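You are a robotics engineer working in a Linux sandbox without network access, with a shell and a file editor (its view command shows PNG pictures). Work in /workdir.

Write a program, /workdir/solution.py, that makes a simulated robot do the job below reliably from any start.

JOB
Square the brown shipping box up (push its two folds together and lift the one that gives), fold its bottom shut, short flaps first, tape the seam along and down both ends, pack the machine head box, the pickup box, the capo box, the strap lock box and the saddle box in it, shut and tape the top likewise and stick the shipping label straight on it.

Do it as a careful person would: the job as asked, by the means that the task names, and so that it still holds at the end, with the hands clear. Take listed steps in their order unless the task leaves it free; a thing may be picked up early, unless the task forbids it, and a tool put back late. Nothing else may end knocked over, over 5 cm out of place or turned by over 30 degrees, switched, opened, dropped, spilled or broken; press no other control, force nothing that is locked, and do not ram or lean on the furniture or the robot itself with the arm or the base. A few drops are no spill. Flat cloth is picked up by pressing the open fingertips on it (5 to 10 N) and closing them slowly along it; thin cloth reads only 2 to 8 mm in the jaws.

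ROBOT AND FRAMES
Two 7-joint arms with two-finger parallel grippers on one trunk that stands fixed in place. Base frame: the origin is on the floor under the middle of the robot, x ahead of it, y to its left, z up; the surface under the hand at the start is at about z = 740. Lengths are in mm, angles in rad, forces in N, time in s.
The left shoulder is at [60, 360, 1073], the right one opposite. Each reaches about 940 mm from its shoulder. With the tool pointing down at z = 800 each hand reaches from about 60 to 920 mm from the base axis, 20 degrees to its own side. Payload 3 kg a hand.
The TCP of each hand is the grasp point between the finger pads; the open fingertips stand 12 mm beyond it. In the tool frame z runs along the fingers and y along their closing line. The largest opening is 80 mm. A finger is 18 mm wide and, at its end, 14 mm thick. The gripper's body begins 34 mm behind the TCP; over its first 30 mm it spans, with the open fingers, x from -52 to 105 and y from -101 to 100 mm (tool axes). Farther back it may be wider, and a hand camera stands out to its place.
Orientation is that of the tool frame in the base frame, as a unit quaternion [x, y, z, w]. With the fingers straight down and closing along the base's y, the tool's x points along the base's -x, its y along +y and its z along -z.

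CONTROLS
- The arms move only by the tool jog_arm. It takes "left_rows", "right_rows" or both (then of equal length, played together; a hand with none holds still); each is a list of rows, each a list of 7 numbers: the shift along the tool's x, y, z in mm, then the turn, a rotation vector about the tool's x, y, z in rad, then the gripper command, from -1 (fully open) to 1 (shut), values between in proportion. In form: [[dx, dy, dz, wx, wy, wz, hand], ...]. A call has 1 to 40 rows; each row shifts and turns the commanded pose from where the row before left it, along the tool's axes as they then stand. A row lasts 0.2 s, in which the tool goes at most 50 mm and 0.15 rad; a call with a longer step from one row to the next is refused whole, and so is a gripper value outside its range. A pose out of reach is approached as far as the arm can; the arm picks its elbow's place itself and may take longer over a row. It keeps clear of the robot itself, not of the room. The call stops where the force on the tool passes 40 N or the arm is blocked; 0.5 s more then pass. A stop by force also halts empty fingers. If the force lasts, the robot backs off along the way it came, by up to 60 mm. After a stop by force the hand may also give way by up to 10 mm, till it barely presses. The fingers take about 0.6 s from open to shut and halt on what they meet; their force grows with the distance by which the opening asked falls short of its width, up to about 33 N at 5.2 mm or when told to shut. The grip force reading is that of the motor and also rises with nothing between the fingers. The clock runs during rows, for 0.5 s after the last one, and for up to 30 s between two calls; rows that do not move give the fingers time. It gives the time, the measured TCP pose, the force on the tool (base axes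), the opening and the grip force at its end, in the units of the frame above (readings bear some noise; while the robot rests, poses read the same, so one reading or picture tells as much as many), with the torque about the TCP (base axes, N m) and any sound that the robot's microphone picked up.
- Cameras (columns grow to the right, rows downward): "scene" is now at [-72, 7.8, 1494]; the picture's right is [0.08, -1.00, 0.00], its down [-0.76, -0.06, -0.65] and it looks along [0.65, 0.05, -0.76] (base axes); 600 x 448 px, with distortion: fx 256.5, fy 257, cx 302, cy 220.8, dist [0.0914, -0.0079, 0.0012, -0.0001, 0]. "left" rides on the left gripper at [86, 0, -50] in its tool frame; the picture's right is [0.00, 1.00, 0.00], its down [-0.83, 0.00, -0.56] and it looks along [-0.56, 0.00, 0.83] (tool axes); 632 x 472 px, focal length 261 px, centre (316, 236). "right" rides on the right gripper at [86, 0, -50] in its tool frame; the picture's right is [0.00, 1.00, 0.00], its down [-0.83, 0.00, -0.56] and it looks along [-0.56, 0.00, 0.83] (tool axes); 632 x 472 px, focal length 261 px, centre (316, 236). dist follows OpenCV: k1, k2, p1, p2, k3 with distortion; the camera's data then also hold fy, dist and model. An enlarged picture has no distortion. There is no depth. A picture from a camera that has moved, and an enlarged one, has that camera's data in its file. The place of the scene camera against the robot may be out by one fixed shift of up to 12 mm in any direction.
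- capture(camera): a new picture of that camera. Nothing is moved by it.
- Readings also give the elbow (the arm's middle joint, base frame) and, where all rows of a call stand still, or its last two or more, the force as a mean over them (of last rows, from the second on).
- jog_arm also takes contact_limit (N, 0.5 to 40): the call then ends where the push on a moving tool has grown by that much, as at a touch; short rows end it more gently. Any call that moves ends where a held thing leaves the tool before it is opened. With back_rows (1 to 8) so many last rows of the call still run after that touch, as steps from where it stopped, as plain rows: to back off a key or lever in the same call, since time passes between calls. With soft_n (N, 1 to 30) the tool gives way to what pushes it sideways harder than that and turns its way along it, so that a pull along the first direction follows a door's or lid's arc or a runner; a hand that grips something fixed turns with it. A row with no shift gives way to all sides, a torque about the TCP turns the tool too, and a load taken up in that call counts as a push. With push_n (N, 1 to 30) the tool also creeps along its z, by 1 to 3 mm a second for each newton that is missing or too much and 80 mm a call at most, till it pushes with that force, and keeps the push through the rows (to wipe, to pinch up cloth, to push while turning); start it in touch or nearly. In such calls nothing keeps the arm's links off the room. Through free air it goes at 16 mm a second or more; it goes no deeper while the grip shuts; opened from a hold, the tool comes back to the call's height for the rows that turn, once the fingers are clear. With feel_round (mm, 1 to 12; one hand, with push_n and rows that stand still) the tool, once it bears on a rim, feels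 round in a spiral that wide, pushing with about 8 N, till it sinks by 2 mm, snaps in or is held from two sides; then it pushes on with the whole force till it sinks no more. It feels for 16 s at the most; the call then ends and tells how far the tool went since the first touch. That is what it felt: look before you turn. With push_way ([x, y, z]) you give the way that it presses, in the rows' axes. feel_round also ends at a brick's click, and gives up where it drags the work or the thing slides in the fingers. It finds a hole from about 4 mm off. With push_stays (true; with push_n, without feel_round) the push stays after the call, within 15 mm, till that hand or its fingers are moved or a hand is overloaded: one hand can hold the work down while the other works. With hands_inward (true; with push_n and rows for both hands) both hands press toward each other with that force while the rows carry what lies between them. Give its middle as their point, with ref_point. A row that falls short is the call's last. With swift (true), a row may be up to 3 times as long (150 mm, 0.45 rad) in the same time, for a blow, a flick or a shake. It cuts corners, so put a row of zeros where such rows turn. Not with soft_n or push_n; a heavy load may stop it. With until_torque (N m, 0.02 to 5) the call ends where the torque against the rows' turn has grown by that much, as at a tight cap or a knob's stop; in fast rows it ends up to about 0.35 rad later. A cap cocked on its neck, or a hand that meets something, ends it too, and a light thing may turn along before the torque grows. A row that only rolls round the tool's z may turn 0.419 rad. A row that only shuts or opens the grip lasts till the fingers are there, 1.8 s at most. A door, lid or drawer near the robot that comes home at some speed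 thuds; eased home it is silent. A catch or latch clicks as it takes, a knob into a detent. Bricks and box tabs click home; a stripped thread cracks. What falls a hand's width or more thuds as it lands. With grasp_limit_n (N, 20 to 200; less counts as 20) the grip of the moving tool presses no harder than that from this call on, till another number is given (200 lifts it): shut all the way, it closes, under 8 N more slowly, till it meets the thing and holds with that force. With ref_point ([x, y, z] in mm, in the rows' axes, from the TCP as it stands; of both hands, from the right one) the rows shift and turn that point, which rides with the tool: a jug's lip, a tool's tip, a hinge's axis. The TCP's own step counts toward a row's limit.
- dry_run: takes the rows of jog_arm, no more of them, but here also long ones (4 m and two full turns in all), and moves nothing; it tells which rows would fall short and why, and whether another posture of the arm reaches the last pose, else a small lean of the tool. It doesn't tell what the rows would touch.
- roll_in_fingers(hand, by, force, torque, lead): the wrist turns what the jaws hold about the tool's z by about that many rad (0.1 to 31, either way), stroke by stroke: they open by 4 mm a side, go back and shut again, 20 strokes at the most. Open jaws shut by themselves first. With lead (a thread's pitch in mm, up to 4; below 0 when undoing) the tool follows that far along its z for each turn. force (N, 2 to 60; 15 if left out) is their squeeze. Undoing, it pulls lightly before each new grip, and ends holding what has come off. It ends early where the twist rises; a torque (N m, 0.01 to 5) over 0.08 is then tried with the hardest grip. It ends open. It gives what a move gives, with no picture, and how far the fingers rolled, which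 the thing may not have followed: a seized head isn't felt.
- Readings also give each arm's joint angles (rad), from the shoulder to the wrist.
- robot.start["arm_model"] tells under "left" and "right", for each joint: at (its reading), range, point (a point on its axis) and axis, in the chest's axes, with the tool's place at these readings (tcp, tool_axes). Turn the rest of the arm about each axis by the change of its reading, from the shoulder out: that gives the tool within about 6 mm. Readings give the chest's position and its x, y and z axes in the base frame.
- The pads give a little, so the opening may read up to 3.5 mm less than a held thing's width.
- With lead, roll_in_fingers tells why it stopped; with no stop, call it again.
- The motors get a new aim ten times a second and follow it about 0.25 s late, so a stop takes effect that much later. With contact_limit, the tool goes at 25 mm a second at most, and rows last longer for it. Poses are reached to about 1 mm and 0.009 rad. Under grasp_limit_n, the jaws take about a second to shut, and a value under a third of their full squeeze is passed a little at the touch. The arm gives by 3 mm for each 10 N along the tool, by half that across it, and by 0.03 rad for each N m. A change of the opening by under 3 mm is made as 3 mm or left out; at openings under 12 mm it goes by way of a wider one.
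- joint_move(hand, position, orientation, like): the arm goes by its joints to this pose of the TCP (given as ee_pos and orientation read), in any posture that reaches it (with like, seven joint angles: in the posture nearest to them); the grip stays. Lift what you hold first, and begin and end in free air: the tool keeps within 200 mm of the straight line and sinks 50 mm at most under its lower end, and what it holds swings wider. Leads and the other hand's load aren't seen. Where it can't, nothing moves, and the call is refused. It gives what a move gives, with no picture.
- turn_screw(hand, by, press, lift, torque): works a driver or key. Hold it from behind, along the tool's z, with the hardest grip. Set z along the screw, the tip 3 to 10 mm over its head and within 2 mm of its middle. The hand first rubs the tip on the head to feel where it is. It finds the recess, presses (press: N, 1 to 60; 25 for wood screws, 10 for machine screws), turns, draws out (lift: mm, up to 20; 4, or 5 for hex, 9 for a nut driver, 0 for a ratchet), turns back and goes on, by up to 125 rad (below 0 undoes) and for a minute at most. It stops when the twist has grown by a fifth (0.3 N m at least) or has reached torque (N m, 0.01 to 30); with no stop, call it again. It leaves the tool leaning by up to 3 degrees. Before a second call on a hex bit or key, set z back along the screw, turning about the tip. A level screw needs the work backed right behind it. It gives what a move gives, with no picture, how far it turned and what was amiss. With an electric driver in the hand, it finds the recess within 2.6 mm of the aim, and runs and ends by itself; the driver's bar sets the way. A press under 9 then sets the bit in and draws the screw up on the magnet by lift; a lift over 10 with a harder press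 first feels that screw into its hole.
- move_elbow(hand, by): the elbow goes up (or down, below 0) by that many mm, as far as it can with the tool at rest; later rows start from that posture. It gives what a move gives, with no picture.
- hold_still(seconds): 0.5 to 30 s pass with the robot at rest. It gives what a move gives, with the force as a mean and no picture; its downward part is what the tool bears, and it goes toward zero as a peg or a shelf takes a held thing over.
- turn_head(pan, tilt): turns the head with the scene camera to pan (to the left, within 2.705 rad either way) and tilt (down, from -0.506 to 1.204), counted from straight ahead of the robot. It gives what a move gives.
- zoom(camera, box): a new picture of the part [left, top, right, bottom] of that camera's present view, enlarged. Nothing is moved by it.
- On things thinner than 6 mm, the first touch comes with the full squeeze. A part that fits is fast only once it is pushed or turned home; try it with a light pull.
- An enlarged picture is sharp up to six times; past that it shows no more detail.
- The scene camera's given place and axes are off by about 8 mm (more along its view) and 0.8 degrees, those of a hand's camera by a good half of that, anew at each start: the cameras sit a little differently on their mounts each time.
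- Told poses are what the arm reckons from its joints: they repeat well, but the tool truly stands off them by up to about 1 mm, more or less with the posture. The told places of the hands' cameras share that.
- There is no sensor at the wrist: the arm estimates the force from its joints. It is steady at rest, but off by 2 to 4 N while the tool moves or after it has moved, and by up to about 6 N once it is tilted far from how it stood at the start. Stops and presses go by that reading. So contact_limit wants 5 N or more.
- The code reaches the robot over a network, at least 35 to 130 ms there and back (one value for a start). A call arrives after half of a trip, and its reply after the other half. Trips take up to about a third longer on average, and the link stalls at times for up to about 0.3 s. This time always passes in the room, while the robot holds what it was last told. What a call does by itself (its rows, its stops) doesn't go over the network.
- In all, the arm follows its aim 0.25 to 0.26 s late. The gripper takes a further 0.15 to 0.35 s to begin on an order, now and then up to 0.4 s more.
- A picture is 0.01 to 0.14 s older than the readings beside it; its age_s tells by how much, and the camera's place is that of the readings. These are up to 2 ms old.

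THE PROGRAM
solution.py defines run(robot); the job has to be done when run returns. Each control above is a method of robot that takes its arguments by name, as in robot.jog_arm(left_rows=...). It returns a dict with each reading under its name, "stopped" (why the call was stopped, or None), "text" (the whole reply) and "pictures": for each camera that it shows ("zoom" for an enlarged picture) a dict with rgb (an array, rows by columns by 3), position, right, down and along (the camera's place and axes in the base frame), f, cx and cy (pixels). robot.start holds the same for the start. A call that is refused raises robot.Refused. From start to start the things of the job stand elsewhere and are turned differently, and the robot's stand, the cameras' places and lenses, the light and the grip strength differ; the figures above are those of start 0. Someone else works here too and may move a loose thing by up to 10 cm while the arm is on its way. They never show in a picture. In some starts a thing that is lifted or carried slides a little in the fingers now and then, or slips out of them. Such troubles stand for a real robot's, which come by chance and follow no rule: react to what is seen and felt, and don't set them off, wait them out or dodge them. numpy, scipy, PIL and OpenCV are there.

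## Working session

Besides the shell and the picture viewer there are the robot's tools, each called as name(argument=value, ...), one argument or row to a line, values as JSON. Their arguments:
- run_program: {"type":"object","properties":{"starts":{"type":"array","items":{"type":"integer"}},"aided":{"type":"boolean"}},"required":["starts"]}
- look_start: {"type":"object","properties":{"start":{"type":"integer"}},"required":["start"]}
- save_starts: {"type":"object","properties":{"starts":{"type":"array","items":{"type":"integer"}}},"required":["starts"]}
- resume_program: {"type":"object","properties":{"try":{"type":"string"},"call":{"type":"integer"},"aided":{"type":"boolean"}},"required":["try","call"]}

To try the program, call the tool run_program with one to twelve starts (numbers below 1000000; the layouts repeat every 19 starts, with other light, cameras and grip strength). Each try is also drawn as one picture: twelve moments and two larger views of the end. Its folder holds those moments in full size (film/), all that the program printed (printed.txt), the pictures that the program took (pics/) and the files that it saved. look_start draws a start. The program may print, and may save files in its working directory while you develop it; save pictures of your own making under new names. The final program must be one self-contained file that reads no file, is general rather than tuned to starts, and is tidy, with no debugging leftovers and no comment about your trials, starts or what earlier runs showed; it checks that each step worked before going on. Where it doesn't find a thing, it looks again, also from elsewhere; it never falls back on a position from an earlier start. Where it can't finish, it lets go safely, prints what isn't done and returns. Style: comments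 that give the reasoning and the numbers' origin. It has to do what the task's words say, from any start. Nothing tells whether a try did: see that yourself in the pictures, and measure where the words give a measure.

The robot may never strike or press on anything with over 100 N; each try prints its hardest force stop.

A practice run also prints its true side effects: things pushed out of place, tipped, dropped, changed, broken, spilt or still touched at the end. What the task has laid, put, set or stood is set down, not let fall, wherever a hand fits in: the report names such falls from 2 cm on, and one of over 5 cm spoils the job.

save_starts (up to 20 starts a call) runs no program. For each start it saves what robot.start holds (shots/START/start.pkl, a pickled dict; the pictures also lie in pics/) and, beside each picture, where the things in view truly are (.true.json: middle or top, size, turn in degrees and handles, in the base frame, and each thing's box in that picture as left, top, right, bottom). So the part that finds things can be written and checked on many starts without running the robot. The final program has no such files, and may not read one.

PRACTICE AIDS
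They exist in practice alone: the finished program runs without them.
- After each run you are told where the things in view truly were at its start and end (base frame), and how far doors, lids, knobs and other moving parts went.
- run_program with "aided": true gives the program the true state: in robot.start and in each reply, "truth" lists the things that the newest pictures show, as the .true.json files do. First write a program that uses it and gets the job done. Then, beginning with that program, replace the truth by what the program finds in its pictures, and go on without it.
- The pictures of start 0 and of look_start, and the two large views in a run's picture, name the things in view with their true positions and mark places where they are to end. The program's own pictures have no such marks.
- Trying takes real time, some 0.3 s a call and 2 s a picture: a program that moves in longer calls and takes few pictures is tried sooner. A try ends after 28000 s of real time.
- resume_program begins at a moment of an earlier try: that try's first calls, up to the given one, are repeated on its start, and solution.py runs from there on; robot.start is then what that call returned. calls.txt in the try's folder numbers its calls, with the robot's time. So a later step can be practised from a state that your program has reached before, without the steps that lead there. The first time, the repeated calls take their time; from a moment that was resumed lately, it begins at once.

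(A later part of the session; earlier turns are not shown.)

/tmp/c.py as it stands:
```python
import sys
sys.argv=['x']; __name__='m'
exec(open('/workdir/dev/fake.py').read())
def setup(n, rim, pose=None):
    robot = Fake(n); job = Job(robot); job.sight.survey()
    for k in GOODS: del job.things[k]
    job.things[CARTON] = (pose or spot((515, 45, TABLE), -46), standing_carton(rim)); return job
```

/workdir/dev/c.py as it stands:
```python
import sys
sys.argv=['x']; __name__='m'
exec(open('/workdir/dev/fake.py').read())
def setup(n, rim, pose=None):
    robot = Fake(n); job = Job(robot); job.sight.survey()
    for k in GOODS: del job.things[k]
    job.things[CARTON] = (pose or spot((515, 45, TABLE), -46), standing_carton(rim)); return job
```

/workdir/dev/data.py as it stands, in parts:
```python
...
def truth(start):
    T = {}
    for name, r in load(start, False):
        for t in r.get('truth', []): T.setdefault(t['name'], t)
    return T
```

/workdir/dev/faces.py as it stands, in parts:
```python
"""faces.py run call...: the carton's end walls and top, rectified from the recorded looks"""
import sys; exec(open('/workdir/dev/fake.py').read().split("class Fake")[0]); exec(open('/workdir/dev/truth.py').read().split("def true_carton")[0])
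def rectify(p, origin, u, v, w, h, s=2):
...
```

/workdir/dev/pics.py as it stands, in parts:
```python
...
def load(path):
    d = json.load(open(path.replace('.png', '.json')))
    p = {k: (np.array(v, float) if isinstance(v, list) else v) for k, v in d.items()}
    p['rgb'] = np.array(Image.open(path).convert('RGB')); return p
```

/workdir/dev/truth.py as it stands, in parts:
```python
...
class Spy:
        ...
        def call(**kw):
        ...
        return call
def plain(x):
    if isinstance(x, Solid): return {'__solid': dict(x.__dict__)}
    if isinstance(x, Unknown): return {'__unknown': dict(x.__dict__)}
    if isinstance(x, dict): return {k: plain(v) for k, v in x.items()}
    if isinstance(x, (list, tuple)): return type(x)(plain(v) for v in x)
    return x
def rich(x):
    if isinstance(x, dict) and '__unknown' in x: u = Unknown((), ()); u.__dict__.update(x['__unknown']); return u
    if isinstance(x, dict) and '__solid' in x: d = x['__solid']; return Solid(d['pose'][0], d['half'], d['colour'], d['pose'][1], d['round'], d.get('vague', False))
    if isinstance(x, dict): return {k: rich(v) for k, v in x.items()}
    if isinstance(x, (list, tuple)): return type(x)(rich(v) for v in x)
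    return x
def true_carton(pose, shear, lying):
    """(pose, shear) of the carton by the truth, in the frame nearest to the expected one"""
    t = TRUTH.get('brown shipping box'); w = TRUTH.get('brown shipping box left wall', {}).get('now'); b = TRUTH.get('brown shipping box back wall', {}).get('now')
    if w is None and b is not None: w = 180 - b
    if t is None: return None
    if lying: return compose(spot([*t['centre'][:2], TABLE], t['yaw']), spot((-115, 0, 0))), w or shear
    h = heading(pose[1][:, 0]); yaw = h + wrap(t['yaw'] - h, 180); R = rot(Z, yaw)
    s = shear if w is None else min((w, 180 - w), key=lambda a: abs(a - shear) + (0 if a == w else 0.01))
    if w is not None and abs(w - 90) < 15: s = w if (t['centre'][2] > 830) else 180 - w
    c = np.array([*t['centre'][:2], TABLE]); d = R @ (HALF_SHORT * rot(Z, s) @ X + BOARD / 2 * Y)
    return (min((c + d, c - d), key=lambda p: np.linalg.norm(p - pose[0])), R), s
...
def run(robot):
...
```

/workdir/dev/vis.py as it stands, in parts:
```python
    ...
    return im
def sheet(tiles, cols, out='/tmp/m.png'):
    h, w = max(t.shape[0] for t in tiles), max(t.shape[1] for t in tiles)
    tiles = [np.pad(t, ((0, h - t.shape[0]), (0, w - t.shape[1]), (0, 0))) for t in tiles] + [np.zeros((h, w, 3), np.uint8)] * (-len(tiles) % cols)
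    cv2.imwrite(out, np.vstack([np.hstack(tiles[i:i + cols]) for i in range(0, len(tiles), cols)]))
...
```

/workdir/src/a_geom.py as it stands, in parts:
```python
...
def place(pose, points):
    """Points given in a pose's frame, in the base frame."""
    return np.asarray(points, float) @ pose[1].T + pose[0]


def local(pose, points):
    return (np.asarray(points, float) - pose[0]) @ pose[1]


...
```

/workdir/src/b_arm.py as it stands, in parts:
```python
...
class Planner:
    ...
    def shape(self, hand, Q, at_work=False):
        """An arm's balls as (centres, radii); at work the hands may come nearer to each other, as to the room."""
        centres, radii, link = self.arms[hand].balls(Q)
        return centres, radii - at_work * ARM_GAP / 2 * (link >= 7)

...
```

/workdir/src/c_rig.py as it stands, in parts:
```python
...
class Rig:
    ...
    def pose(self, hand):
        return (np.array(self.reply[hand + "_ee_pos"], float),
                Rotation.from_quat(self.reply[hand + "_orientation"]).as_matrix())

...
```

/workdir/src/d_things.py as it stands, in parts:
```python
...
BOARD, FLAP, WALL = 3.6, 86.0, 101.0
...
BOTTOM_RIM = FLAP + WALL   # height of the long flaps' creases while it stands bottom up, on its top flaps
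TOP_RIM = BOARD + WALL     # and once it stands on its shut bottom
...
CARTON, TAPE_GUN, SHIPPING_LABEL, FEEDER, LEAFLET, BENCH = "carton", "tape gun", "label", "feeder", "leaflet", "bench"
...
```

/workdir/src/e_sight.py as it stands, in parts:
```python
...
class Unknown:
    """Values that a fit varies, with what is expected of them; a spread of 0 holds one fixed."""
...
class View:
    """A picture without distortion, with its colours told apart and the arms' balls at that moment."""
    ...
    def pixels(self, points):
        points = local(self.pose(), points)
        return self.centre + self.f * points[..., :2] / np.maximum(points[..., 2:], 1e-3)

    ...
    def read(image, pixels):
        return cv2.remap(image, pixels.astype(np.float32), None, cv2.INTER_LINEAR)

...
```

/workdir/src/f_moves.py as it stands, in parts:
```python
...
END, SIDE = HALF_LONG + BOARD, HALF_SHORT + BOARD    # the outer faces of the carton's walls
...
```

```bash
cd /workdir && cat src/e_sight.py
```

```text
# ---------------------------------------------------------------- seeing
# A thing is found roughly by its colours; then its model's outline is drawn onto the edges in the pictures.

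# Each colour as log(red / blue), log(green / the two) and log brightness, less those of the bench's mat.
# That takes out each camera's cast and exposure. Brightness counts little, because of shadows.
COLOURS = {"mat": [(0, 0, -0.2)], "brown": [(0.87, 0.03, -0.3)], "orange": [(1.48, 0.15, -0.1)],
           "yellow": [(1.48, 0.36, 0), (1.04, 0.22, -0.6)], "red": [(1.4, -0.44, -0.3), (1.1, -0.4, -1.0)],
           "green": [(0.16, 0.34, -0.7)], "blue": [(-0.48, 0, -0.7)], "purple": [(0.09, -0.36, -0.3), (0, -0.27, -1.0)],
           "white": [(0.38, 0, 0.45)], "grey": [(0.4, -0.02, -0.4)], "black": [(0.17, -0.03, -1.1), (0.24, -0.02, -0.5)]}
COLOUR_WEIGHTS = np.float32([16, 32, 4])

# How far a thing may be off in x, y, z (mm) and about them (degrees): on the bench, and between the pads.
ON_BENCH, IN_HAND = (15, 15, 0, 0, 0, 6), (6, 0, 6, 0, 6, 0)
CAMERA_ERRORS = {"scene": (11, 11, 14, 0.8, 0.8, 0.8), **{hand: (4, 4, 6, 0.5, 0.5, 0.5) for hand in HANDS}}
# By how much, in mm, a camera's picture may still be off once its error is known.
CAMERA_PLAY = {"scene": 2.5, **dict.fromkeys(HANDS, 0.8)}
# The share of a thing's outline that has to be found, and that at which the search for it ends.
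SEEN, SURE = 0.5, 0.8
STRAY = 120.0   # how far someone else may have moved a thing, with a margin


def camera_pose(picture):
    axes = np.column_stack([picture["right"], picture["down"], picture["along"]])
    return np.array(picture["position"], float), Rotation.from_matrix(axes).as_matrix()


def nudged(pose, by):
    return compose(pose, (by[:3], Rotation.from_rotvec(by[3:6], degrees=True).as_matrix()))


def tints(rgb):
    red, green, blue = np.moveaxis(np.log(rgb + 8.0), -1, 0)
    return np.stack([red - blue, green - (red + blue) / 2, (red + green + blue) / 3], axis=-1)


class Unknown:
    """Values that a fit varies, with what is expected of them; a spread of 0 holds one fixed."""

    def __init__(self, values, spreads):
        self.expected, self.spreads = np.array(values, float), np.array(spreads, float)
        self.values = self.expected.copy()


class Model(Unknown):
    """A thing in a fit: how far it is off a pose, and the angles that its shape is made from."""

    def __init__(self, name, pose, shape, angles=(), free=ON_BENCH):
        super().__init__([0] * 6 + [*angles], [*free] + [15] * len(angles))
        self.name, self.start, self.shape = name, pose, shape
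        self.shown = self.matched = 0.0   # how much of its outline should show, and how much was found there

    def pose(self):
        return nudged(self.start, self.values)

    def solids(self):
        return self.shape(*self.values[6:])

    def share(self):
        return self.matched / (self.shown + 20)


class View:
    """A picture without distortion, with its colours told apart and the arms' balls at that moment."""

    def __init__(self, camera, picture, error, mat, balls):
        self.camera, self.told, self.error, self.balls = camera, camera_pose(picture), error, balls
        self.f, self.centre = picture["f"], np.array([picture["cx"], picture["cy"]]) - 0.5
        self.rgb = cv2.GaussianBlur(picture["rgb"].astype(np.float32), (0, 0), 0.8)
        self.size = np.array(self.rgb.shape[1::-1])
        found = (tints(self.rgb) - mat).astype(np.float32)
        like = [sum(np.exp(-np.sqrt((found - tint) ** 2 @ COLOUR_WEIGHTS ** 2)) for tint in np.float32(shades))
                for shades in COLOURS.values()]
        self.maps = dict(zip(COLOURS, np.uint8(like / np.sum(like, axis=0) * 255 + 0.5)))

    def pose(self):
        return nudged(self.told, self.error.values)

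    def pixels(self, points):
        points = local(self.pose(), points)
        return self.centre + self.f * points[..., :2] / np.maximum(points[..., 2:], 1e-3)

    def map(self, colour):
        """How surely each pixel has one of the colours named."""
        return sum(self.maps[word].astype(np.float32) for word in colour.split()) / 255

    @staticmethod
    def read(image, pixels):
        return cv2.remap(image, pixels.astype(np.float32), None, cv2.INTER_LINEAR)

    def shows(self, points):
        """Whether points are in the picture and not behind an arm."""
        eye, axes = self.pose()
        depth = np.linalg.norm(points - eye, axis=1, keepdims=True)
        pixels, centres, radii = self.pixels(points), self.balls[:, :3] - eye, self.balls[:, 3]
        along = (points - eye) / depth @ centres.T
        nearest = np.clip(along, 0, depth - 10)
        return (np.all((pixels > 6) & (pixels < self.size - 7), axis=1) & ((points - eye) @ axes[:, 2] > 20)
                & np.all(nearest * (nearest - 2 * along) + (centres ** 2).sum(axis=1) > radii ** 2, axis=1))

    def outline(self, solids, others, spacing):
        """Points at which the solids should show against another colour.

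        For each: its part, its place in that, its pixel, the outward normal, the mm of a pixel, the edge's direction.
        """
        parts = [(k, *solid.edges(spacing)) for k, solid in enumerate(solids) if not solid.vague]
        part = np.concatenate([[k] * len(own) for k, own, _ in parts]).astype(int)
        own = np.vstack([own / solids[k].half for k, own, _ in parts])
        points = np.vstack([place(solids[k].pose, own) for k, own, _ in parts])
        along = np.vstack([along @ solids[k].pose[1].T for k, _, along in parts])
        eye, axes = self.pose()
        depth = np.linalg.norm(points - eye, axis=1)
        rays = (points - eye) / depth[:, None]
        across = np.cross(rays, along)
        sine = np.linalg.norm(across, axis=1)
        across /= sine[:, None] + 1e-9
        pixels, scale = self.pixels(points), (points - eye) @ axes[:, 2] / self.f
        # Just inside the edge the part itself has to be met first, and for a few pixels outside nothing like it.
        everything = solids + others
        words = [set((solid.colour or "").split()) for solid in everything]
        alike = np.array([[bool(a & b) for b in words] + [False] for a in words[:len(solids)]])
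        sides, usable = np.zeros(len(part)), self.shows(points) & (sine > 0.35)
        for side in (-1, 1):
            good = usable.copy()
            for offset in (-0.3, 0.3, 1 + 3 * scale):
                ways = rays + side * (offset / depth)[:, None] * across
                reach = np.array([solid.hits(eye, ways) for solid in everything] + [np.full(len(part), 9e3)])
                first = reach.argmin(axis=0)
                good &= (first == part if np.all(offset < 0)
                         else ~alike[part, first] & (reach.min(axis=0) > depth - 3 - 2 * offset))
            sides[good] = side
        run = self.pixels(points + along) - pixels
        normals = run[:, ::-1] * [1, -1] / (np.linalg.norm(run, axis=1, keepdims=True) + 1e-9)
        normals *= np.sign(((self.pixels(points + sides[:, None] * across) - pixels) * normals).sum(1))[:, None]
        return [values[sides != 0] for values in (part, own, pixels, normals, scale, along @ axes)]

    def steps_along(self, colour, pixels, normals, reach):
        """Where, within reach pixels along the normals, the colour ends: the offsets, and whether it clearly does."""
        offsets = np.arange(-math.ceil(reach.max()) - 5, math.ceil(reach.max()) + 6)
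        lines = pixels[:, None] + offsets[:, None] * normals[:, None]
        sums = np.cumsum(self.read(self.map(colour), lines), axis=1)
        drop = (2 * sums[:, 4:-4] - sums[:, :-8] - sums[:, 8:]) / 4
        offsets = offsets[4:-4] + 0.5
        drop *= np.all((lines > 0) & (lines < self.size - 1), axis=2)[:, 8:] * (np.abs(offsets) <= reach[:, None] + 1)
        best = (drop * (1 - 0.3 * np.abs(offsets) / (reach[:, None] + 1))).argmax(axis=1)
        found = offsets[best]
        # The edge itself lies where the colours of its two sides are mixed half and half.
        for _ in range(2):
            line = self.read(self.rgb, pixels[:, None] + (found[:, None] + steps(-3, 3, 0.5))[..., None] * normals[:, None])
            rise = np.diff(line, axis=1)
            rise = np.maximum((rise * (line[:, -1] - line[:, 0])[:, None]).sum(axis=2), 1e-3) ** 2
            found = found + rise @ steps(-2.75, 2.75, 0.5) / rise.sum(axis=1)
        return found, drop[np.arange(len(best)), best] > 0.4


def fit(views, models, things, reaches, cameras=()):
    """Draws the models onto the edges in the views, seeking them within less and less mm.

    The cameras' errors given are varied too.
    """
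    unknowns = [(u, i) for u in (*models, *cameras) for i in np.flatnonzero(u.spreads)]
    for reach in reaches:
        placed = {name: moved(solids, pose) for name, (pose, solids) in things.items()}
        placed.update({model.name: moved(model.solids(), model.pose()) for model in models})
        rows, first = [], 0
        for m, model in enumerate(models):
            solids = placed[model.name]
            others = [s for name, parts in placed.items() if name != model.name for s in parts if s.colour]
            spacing = np.clip(np.ptp(corners(ORIGIN, solids), axis=0).max() / 25, 6, 30)
            for v, view in enumerate(views):
                part, own, pixels, normals, scale, along = view.outline(solids, others, spacing)
                for colour in {solids[k].colour for k in part}:
                    k = np.array([solids[k].colour == colour for k in part])
                    off, clear = view.steps_along(colour, pixels[k], normals[k], np.clip(reach / scale[k], 3, 60))
                    # Each edge found puts its point on a plane through the camera.
                    planes = np.cross(np.insert(pixels[k] + off[:, None] * normals[k] - view.centre, 2, view.f, axis=1), along[k])
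                    planes /= np.linalg.norm(planes, axis=1, keepdims=True)
                    rows.append(np.column_stack([[[m, v, spacing]] * k.sum(), first + part[k], clear, scale[k], own[k], planes]))
            first += len(solids)
        rows = np.vstack(rows + [np.zeros((0, 12))])
        m, v, _, part, clear = rows[:, :5].T.astype(int)

        def misses():
            parts = [compose(model.pose(), (s.pose[0], s.pose[1] * s.half)) for model in models for s in model.solids()]
            (p, R), (eye, axes) = ([np.array(x)[k] for x in zip(*poses)]
                                   for poses, k in ((parts, part), ([view.pose() for view in views], v)))
            return np.einsum("na,nab,nb->n", p + np.einsum("nab,nb->na", R, rows[:, 6:9]) - eye, axes, rows[:, 9:])

        miss, slopes = misses(), []
        for u, i in unknowns:   # in units of the spreads
            u.values[i] += 0.01 * u.spreads[i]
            slopes.append((misses() - miss) / 0.01)
            u.values[i] -= 0.01 * u.spreads[i]
        slopes, change = np.array(slopes).T, np.zeros(len(unknowns))
        off = np.array([(u.values[i] - u.expected[i]) / u.spreads[i] for u, i in unknowns])
        # An edge is good to half a pixel and half a mm, and errs alike over some 40 mm.
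        error = np.hypot(0.5, 0.5 * rows[:, 5])
        for tolerance in (reach, reach / 2, *[reach / 4] * 5):
            weights = clear * rows[:, 2] / 40 / error ** 2 / (1 + (miss + slopes @ change) ** 2 / (tolerance ** 2 + error ** 2)) ** 2
            change = -np.linalg.solve(slopes.T * weights @ slopes + np.eye(len(off)), slopes.T @ (weights * miss) + off)
        for (u, i), by in zip(unknowns, change):
            u.values[i] += by * u.spreads[i]
    good = rows[:, 2] * clear * (np.abs(miss + slopes @ change) < 3 * error)
    for k, model in enumerate(models):
        model.shown, model.matched = rows[m == k, 2].sum(), good[m == k].sum()


def likely_poses(views, solids, points, yaws, others=()):
    """The upright poses at those points in which the solids best fill their colours, three that lie apart.

    What the other solids cover in the pictures does not count, and a second colour only close to the first.
    """
    scores = np.zeros((len(yaws), len(points)))
    for view in views:
        free = np.ones(view.rgb.shape[:2], np.float32)
        for solid in others:
            hull = np.clip(view.pixels(solid.corners), -3000, 3000).astype(np.int32)
            cv2.fillConvexPoly(free, cv2.convexHull(hull), 0)
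        near = np.ones([1 + 2 * int(15 * view.f / np.linalg.norm(points.mean(axis=0) - view.told[0]))] * 2)
        for solid in solids:
            first = view.map(solid.colour.split()[0])
            image = np.minimum(view.map(solid.colour), cv2.dilate(cv2.blur(first, (3, 3)), near))
            image = cv2.GaussianBlur(free * (0.3 * first + 0.7 * image), (0, 0), 1.5)
            # Points over its broadest face, the upper one if it lies flat.
            own = grid(np.zeros(3), *((0.95, 0.22) if solid.half.max() > 200 else (0.85, 0.43 if len(solids) < 6 else 0.85)))
            own = own / np.maximum(np.linalg.norm(own, axis=1, keepdims=True) * solid.round / 0.85, 1) + Z
            own = place(solid.pose, np.roll(own, (2 if solid.round else np.argmin(solid.half)) + 1, axis=1) * solid.half)
            for other in solids:   # not those that lie under a part of another colour
                own = own[(other.gaps(own + 0.7 * Z) > 0.7) | (other.colour == solid.colour)]
            for k, yaw in enumerate(yaws):
                scores[k] += view.read(image, view.pixels(points[:, None] + own @ rot(Z, yaw).T)).mean(axis=1)
    poses = []
    for _ in range(3):
        k, i = np.unravel_index(scores.argmax(), scores.shape)
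        poses.append(spot(points[i], yaws[k]))
        scores[np.ix_(np.abs(wrap(yaws - yaws[k])) < 25, np.linalg.norm(points - points[i], axis=1) < 30)] = -1
    return poses


def viewing(hand, mount, point, yaw, distance, tilt):
    """The hand's camera looking at a point from a distance, tilted from straight down towards a heading."""
    camera = rot(Z, yaw) @ rot(Y, 34 - tilt) @ frame(-Z, -X) @ mount[1]   # it looks 34 degrees off the fingers
    return [{hand: [compose((point - distance * camera[:, 2], camera), inverse(mount))]}]


class Sight:
    """Finds the things and keeps the room's record of them true. The head is never turned."""

    def __init__(self, rig):
        self.rig, self.things = rig, rig.room.things
        self.lenses = rig.robot.start["pictures"]
        self.mounts = {hand: compose(inverse(rig.pose(hand)), camera_pose(self.lenses[hand])) for hand in HANDS}
        self.errors = {camera: Unknown([0] * 6, spreads) for camera, spreads in CAMERA_ERRORS.items()}
        self.mats = {}

    def picture(self, camera, points):
        """A camera's picture, enlarged to hold the points; None if they are not in its view."""
        lens = self.lenses[camera]
        pose = camera_pose(lens) if camera == "scene" else compose(self.rig.pose(camera), self.mounts[camera])
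        points = local(nudged(pose, self.errors[camera].values), points)
        rays = points[points[:, 2] > 10, :2] / points[points[:, 2] > 10, 2:]
        if camera == "scene":
            rays = rays * (1 + lens["dist"][0] * (rays ** 2).sum(axis=1, keepdims=True))
        size = np.array(lens["rgb"].shape[1::-1], float)
        pixels = rays * lens["f"] + [lens["cx"], lens["cy"]]
        if np.all((pixels > 0) & (pixels < size), axis=1).sum() < 0.2 * len(points):
            return None
        low, high = np.clip(pixels, 0, size).min(axis=0), np.clip(pixels, 0, size).max(axis=0)
        half = size / 2 * np.clip(((high - low) / size).max() * 1.15 + 0.04, 1 / 6, 1)
        middle = np.clip((low + high) / 2, half, size - half)
        box = [int(v) for v in (*(middle - half), *(middle + half))]
        return self.rig.robot.zoom(camera=camera, box=box)["pictures"]["zoom"]

    def views(self, points, cameras=None):
        """The views of those cameras that have the points before them."""
        found = []
        for camera in cameras or self.mats:
            picture = self.picture(camera, points)
            if picture is None:
                continue
            if camera not in self.mats:   # a camera's first picture is a wide one, with the mat as its bluest part
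                tint = tints(cv2.blur(picture["rgb"].astype(np.float32), (5, 5))).reshape(-1, 3)
                bluest = np.median(tint[tint[:, 0] <= np.percentile(tint[:, 0], 15)], axis=0)
                self.mats[camera] = np.median(tint[np.abs(tint - bluest)[:, :2].max(axis=1) < 0.07], axis=0)
            balls = []
            for hand, q in self.rig.joints().items():
                centres, radii, link = self.rig.planner.arms[hand].balls(q[None], loaded=False)
                balls.append(np.column_stack([centres[0], radii])[(link == 8) | (hand != camera)])
            found.append(View(camera, picture, self.errors[camera], self.mats[camera], np.vstack(balls)))
        return found

    def round_about(self, name, cameras=None):
        """Views of a thing's noted place and of all that it may have been moved to."""
        return self.views(np.vstack([corners(*self.things[name]) + 90 * way for way in (X, -X, Y, -Y)]), cameras)

    def over_bench(self, cameras=None):
        return self.views(self.on_mat(), cameras)

    def on_mat(self):
        points = grid(np.zeros(3), MAT_HALF[1], 10)
        return place(self.things[BENCH][0], points[np.abs(points[:, 0]) < MAT_HALF[0]])

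    def sweep(self, views, name, points):
        """A thing's likely poses with its middle over one of the points."""
        (_, R), solids = self.things[name]
        hull = corners(ORIGIN, solids)
        centred = spot(-np.array([*hull.mean(axis=0)[:2], hull[:, 2].min()]))
        others = [solid for other, (pose, parts) in self.things.items() if other != name
                  for solid in moved(parts, pose) if solid.colour not in (None, "mat")]
        yaws = heading(R[:, 0]) + steps(-THINGS[name][1], THINGS[name][1], 7.5)
        own = [solid for solid in moved(solids, centred) if solid.colour]
        return [compose(pose, centred) for pose in likely_poses(views, own, points, yaws, others)]

    def fit(self, views, model, reaches):
        """Fits one model, with each view given its camera's play."""
        for view in views:
            view.error = Unknown(view.error.values, [CAMERA_PLAY[view.camera]] * 3 + [0] * 3)
        fit(views, [model], self.things, reaches, [view.error for view in views])
        for view in views:
            view.error = self.errors[view.camera]

    def look(self, name, shape=None, guesses=((),), cameras=None):
        """Looks at a thing, and round about if it is not at its noted place. Notes and gives its fit, or gives None.

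        With a shape, the angles that this is made from are measured too, starting from each of the guesses.
        """
        pose, solids = self.things[name]
        views, hull, models = self.round_about(name, cameras), corners(pose, solids), []
        reach = np.clip(np.ptp(hull, axis=0).max() / 12, 16, 32)

        def attempt(pose, angles):
            if not any(model.share() > SURE for model in models):
                models.append(Model(name, pose, shape or (lambda: solids), angles))
                self.fit(views, models[-1], (reach, reach / 2, 5, 3))

        for angles in guesses:
            attempt(pose, angles)
        best = max(models, key=Model.share)
        if best.share() < SURE:
            for other in self.sweep(views, name, grid(np.array([*hull.mean(axis=0)[:2], hull[:, 2].min()]), STRAY, 8)):
                attempt(other, guesses[0])
            # A thing only counts as moved on a clear sight of it: an arm may just hide its noted place.
            best = max([best] + [model for model in models if model.share() > best.share() + 0.1
                                 and model.share() > 0.6 and model.matched > 150], key=Model.share)
        if best.share() > SEEN:
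            best.views, self.things[name] = views, (best.pose(), best.solids())
            return best
        return None

    def scan(self, name, cameras, *form):
        """Looks at the places on the whole bench that are most like a thing; gives its fit or None."""
        noted, found = self.things[name], []
        for pose in self.sweep(self.over_bench(cameras), name, self.on_mat()):
            if not any(model.share() > SURE or apart(pose, model.pose())[0] < 60 for model in found):
                self.things[name] = (pose, noted[1])
                found += filter(None, [self.look(name, *form, cameras=cameras)])
        best = max(found, key=Model.share, default=None)
        self.things[name] = (best.pose(), best.solids()) if best else noted
        return best

    def face(self, hand, point, yaw):
        """Brings a hand's camera high over a point, looking a little towards a heading."""
        self.rig.ready({(turn, tilt): viewing(hand, self.mounts[hand], point, yaw + turn, 350, tilt)
                        for tilt in (25, 35, 15) for turn in (0, 20, -20, 40, -40)}, {})

    def seek(self, name, *form):
        """Searches for a thing with the head, the arms out of its way, and then with each hand from above."""
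        self.rig.park()
        found = self.scan(name, ["scene"], *form)
        for hand, y in zip(HANDS, (250, -150)):
            if not found:
                self.face(hand, np.array([620, y, TABLE + 60]), 0)
                found = self.scan(name, [hand], *form)
        if not found:
            raise Failed(f"the {name} is not to be seen")
        return found

    def find(self, name, *form):
        """Looks at a thing, from elsewhere if need be; gives the angles of its shape."""
        return (self.look(name, *form) or self.seek(name, *form)).values[6:]

    def look_round(self):
        """Brings the record of the loose things up to date, as far as the head sees them; tells whether one has been moved."""
        before = {name: pose for name, (pose, _) in self.things.items() if name in THINGS and name != CARTON}
        for name in before:
            self.look(name, cameras=["scene"])
        return any(apart(pose, self.things[name][0])[0] > 20 for name, pose in before.items())

    def held(self, name, hand, solids, grip):
        """The hand's pose in the frame of the thing it holds, which may have slid or turned between the pads."""
        tool, own = self.rig.pose(hand), moved(solids, inverse(grip))
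        model = Model(name, tool, lambda: own, free=IN_HAND)
        self.fit(self.views(corners(tool, own)), model, (16, 8, 5, 3))
        return compose(grip, compose(inverse(model.pose()), tool)) if model.share() > SEEN else grip

    def survey(self):
        """Finds the bench and all things on it, and works out how each camera truly sits.

        The cameras' told places would be 25 mm off at the bench. Seen by each hand from two sides,
        the flat carton ties all of them to the arms, to about 1 mm.
        """
        rig = self.rig
        rig.park()
        self.things.clear()
        self.things[BENCH] = (spot((700, 40, TABLE)), MAT)
        views = self.over_bench(["scene"])
        pose = likely_poses(views, MAT[:1], grid(self.things[BENCH][0][0], 240), steps(-24, 24, 3))[0]
        models = [Model(BENCH, pose, lambda: MAT, free=(50, 50, 0, 0, 0, 6))]
        fit(views, models, self.things, (120, 60, 30, 12, 6), [self.errors["scene"]])
        if models[0].share() < SEEN:
            raise Failed("the bench is not to be seen")
        self.things[BENCH] = (models[0].pose(), MAT)
        rig.room.bound(models[0].pose(), MAT_HALF)
        for name, (solids, _) in THINGS.items():
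            self.things[name] = (spot(-TABLE * Z, -90), solids)   # out of the way until it is found
            models.append(self.seek(name))
            views += models[-1].views
        folds = place(self.things[CARTON][0], [[30, 0, 0], [370, 0, 0]])
        for hand, point, side in zip(HANDS, folds, (-1, 1)):
            for yaw in (90 * side, -90 * side):
                self.face(hand, point, yaw)
                views += self.over_bench([hand])
        rig.park()
        fit(views, models[1:2], self.things, (35, 20, 10), self.errors.values())
        for model in models:
            fit(views[:1], [model], self.things, (25, 12))
        fit(views, models, self.things, (8, 4, 3), self.errors.values())
        self.things.update({model.name: (model.pose(), model.solids()) for model in models})
        rig.room.bound(models[0].pose(), MAT_HALF)
        self.models = models
```

```bash
cd /workdir && cat > dev/looks.py <<'E'
"""looks.py run_start:call[:cams] ...: montage of the pictures recorded at those looks"""
import sys, glob, pickle, cv2, numpy as np
tiles = []
for a in sys.argv[1:]:
    run, c, *cams = a.split(':')
    d = pickle.load(open(glob.glob('/workdir/runs/%s/look_%04d.pkl' % (run.replace('_', '_start'), int(c)))[0], 'rb'))
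    for v in d['views']:
        if cams and v['camera'][0] not in cams[0]: continue
        t = np.zeros((472, 632, 3), np.uint8); im = cv2.imdecode(np.frombuffer(v['rgb'], np.uint8), 1)[:, :, ::-1]; t[:im.shape[0], :im.shape[1]] = im[:472, :632]
        cv2.putText(t, a + v['camera'][0], (5, 20), 0, 0.6, (0, 0, 255), 2); tiles.append(t)
n = 3 if len(tiles) > 4 else min(2, len(tiles))
while len(tiles) % n: tiles.append(tiles[0] * 0)
cv2.imwrite('/tmp/m.png', np.vstack([np.hstack(tiles[i:i + n]) for i in range(0, len(tiles), n)]))
E
python3 dev/looks.py 086_70:224:s 086_69:254:s 086_61:227:s 086_70:245:sl 086_70:256:s
```

```text
(no output)
```

View /tmp/m.png

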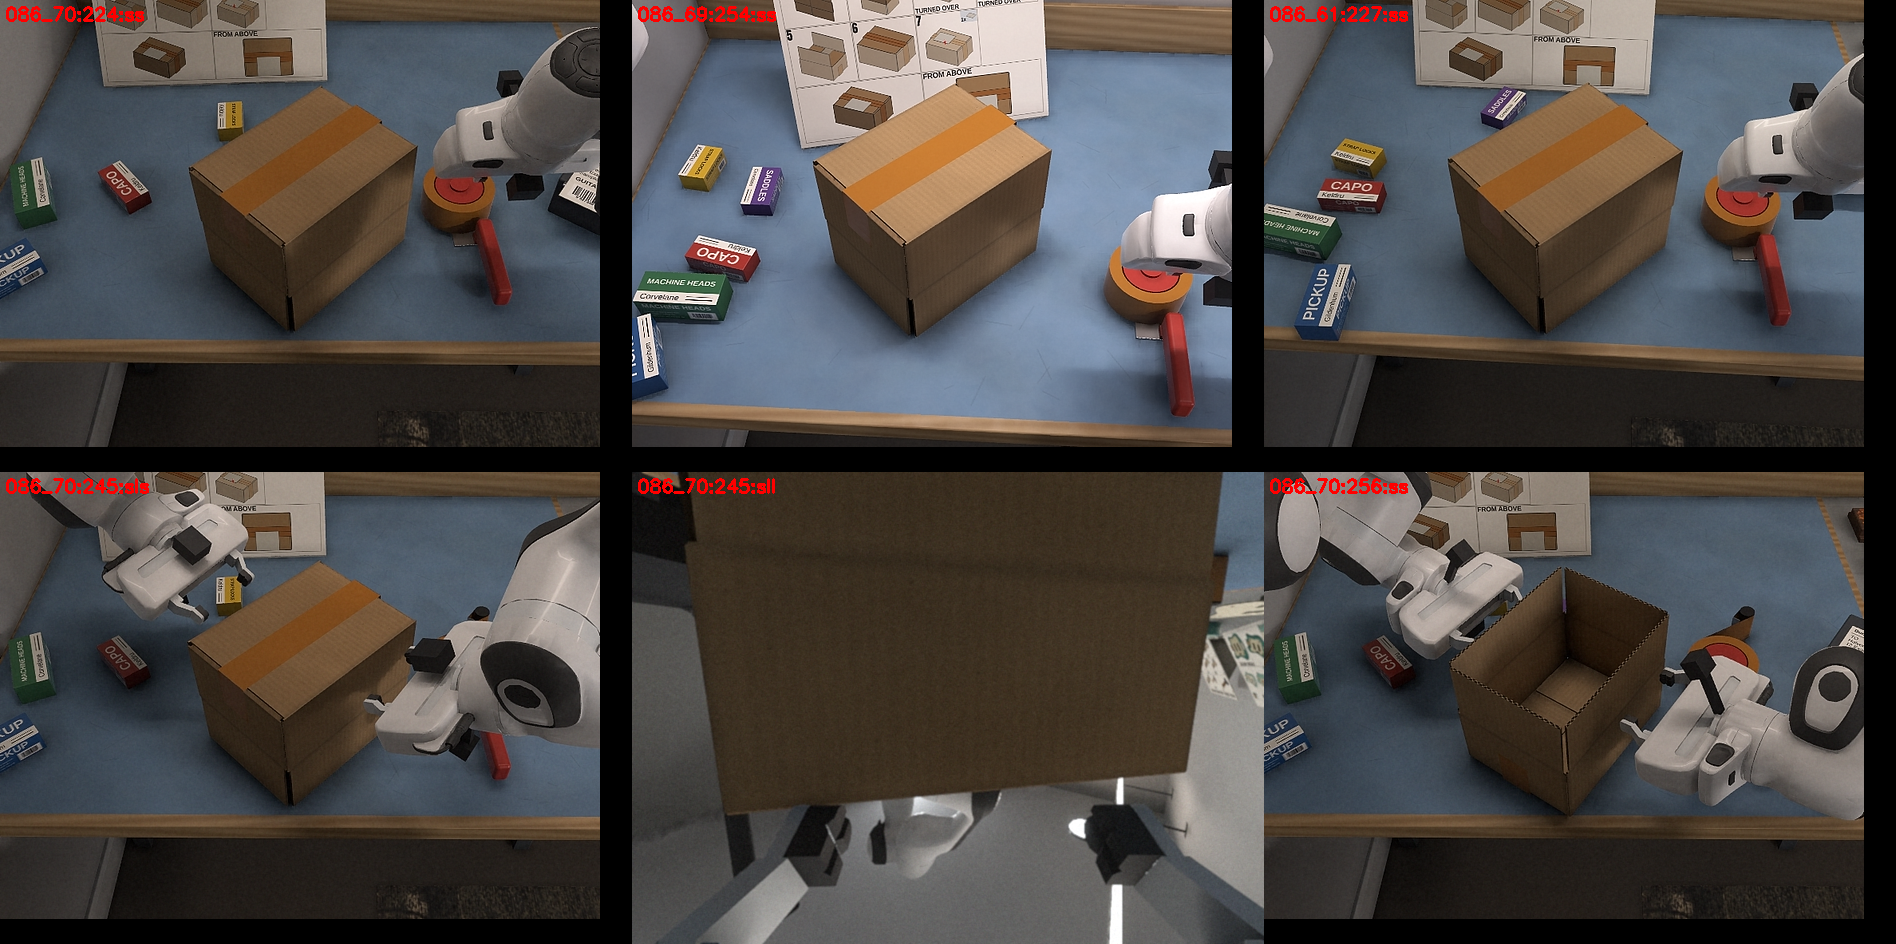

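```bash
cd /workdir && cat > dev/ends.py <<'E'
"""ends.py run_start:call:rim(b|t) ...: the end walls, rectified, 3 px/mm"""
import sys; A = sys.argv[1:]
exec(open('/workdir/dev/c.py').read())
src = open('/workdir/dev/truth.py').read(); exec(src[src.index('def plain'):src.index('def true_carton')])
tiles = []
for a in A:
    run, c, rim = a.split(':'); rim = BOTTOM_RIM if rim == 'b' else TOP_RIM
    d = rich(pickle.load(open(glob.glob('/workdir/runs/%s/look_%04d.pkl' % (run.replace('_', '_start'), int(c)))[0], 'rb'))); pose = d['things'][CARTON][0]
    for v in d['views']:
        im = cv2.imdecode(np.frombuffer(v['rgb'], np.uint8), 1); view = View(v['camera'], dict(v['pic'], rgb=im), Unknown(v['error'], [0] * 6), v['mat'], v['balls'])
        for end in (-1, 1):
            if (local(pose, view.pose()[0])[0] * end) < END + 30: continue
            y, z = np.meshgrid(np.arange(-50, 50, 1 / 3), np.arange(-8, 112, 1 / 3)); P = place(pose, np.stack([0 * y + end * END, y, rim + BOARD - z], -1))
            t = view.read(view.rgb, view.pixels(P)); r = np.log((t[..., 0] + 2) / (t[..., 1] + 2)); r = cv2.GaussianBlur(r, (0, 0), 2); m = np.median(r[40:300])
            t = np.uint8(np.clip(80 + (r - m) * 900, 0, 255)); t = cv2.cvtColor(t, cv2.COLOR_GRAY2BGR)
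            for k in range(0, 111, 10): cv2.line(t, (0, 24 + 3 * k), (20 + 20 * (k % 50 == 0), 24 + 3 * k), (0, 255, 255), 1)
            cv2.putText(t, '%s %s%+d' % (a, v['camera'][0], end), (45, 350), 0, 0.55, (0, 0, 255), 2); tiles.append(t)
n = min(6, len(tiles))
while len(tiles) % n: tiles.append(tiles[0] * 0)
cv2.imwrite('/tmp/m.png', np.vstack([np.hstack(tiles[i:i + n]) for i in range(0, len(tiles), n)]))
E
args=""; for r in 58 61 64 66 69 70; do a=$(grep "== step 7 at" runs/086_start$r/trace.txt | sed 's/.*call \([0-9]*\),.*/\1/'); b=$(grep "== step 16 at" runs/086_start$r/trace.txt | sed 's/.*call \([0-9]*\),.*/\1/'); args="$args 086_$r:$a:b 086_$r:$b:t"; done; python3 dev/ends.py $args
```

```text
(no output)
```

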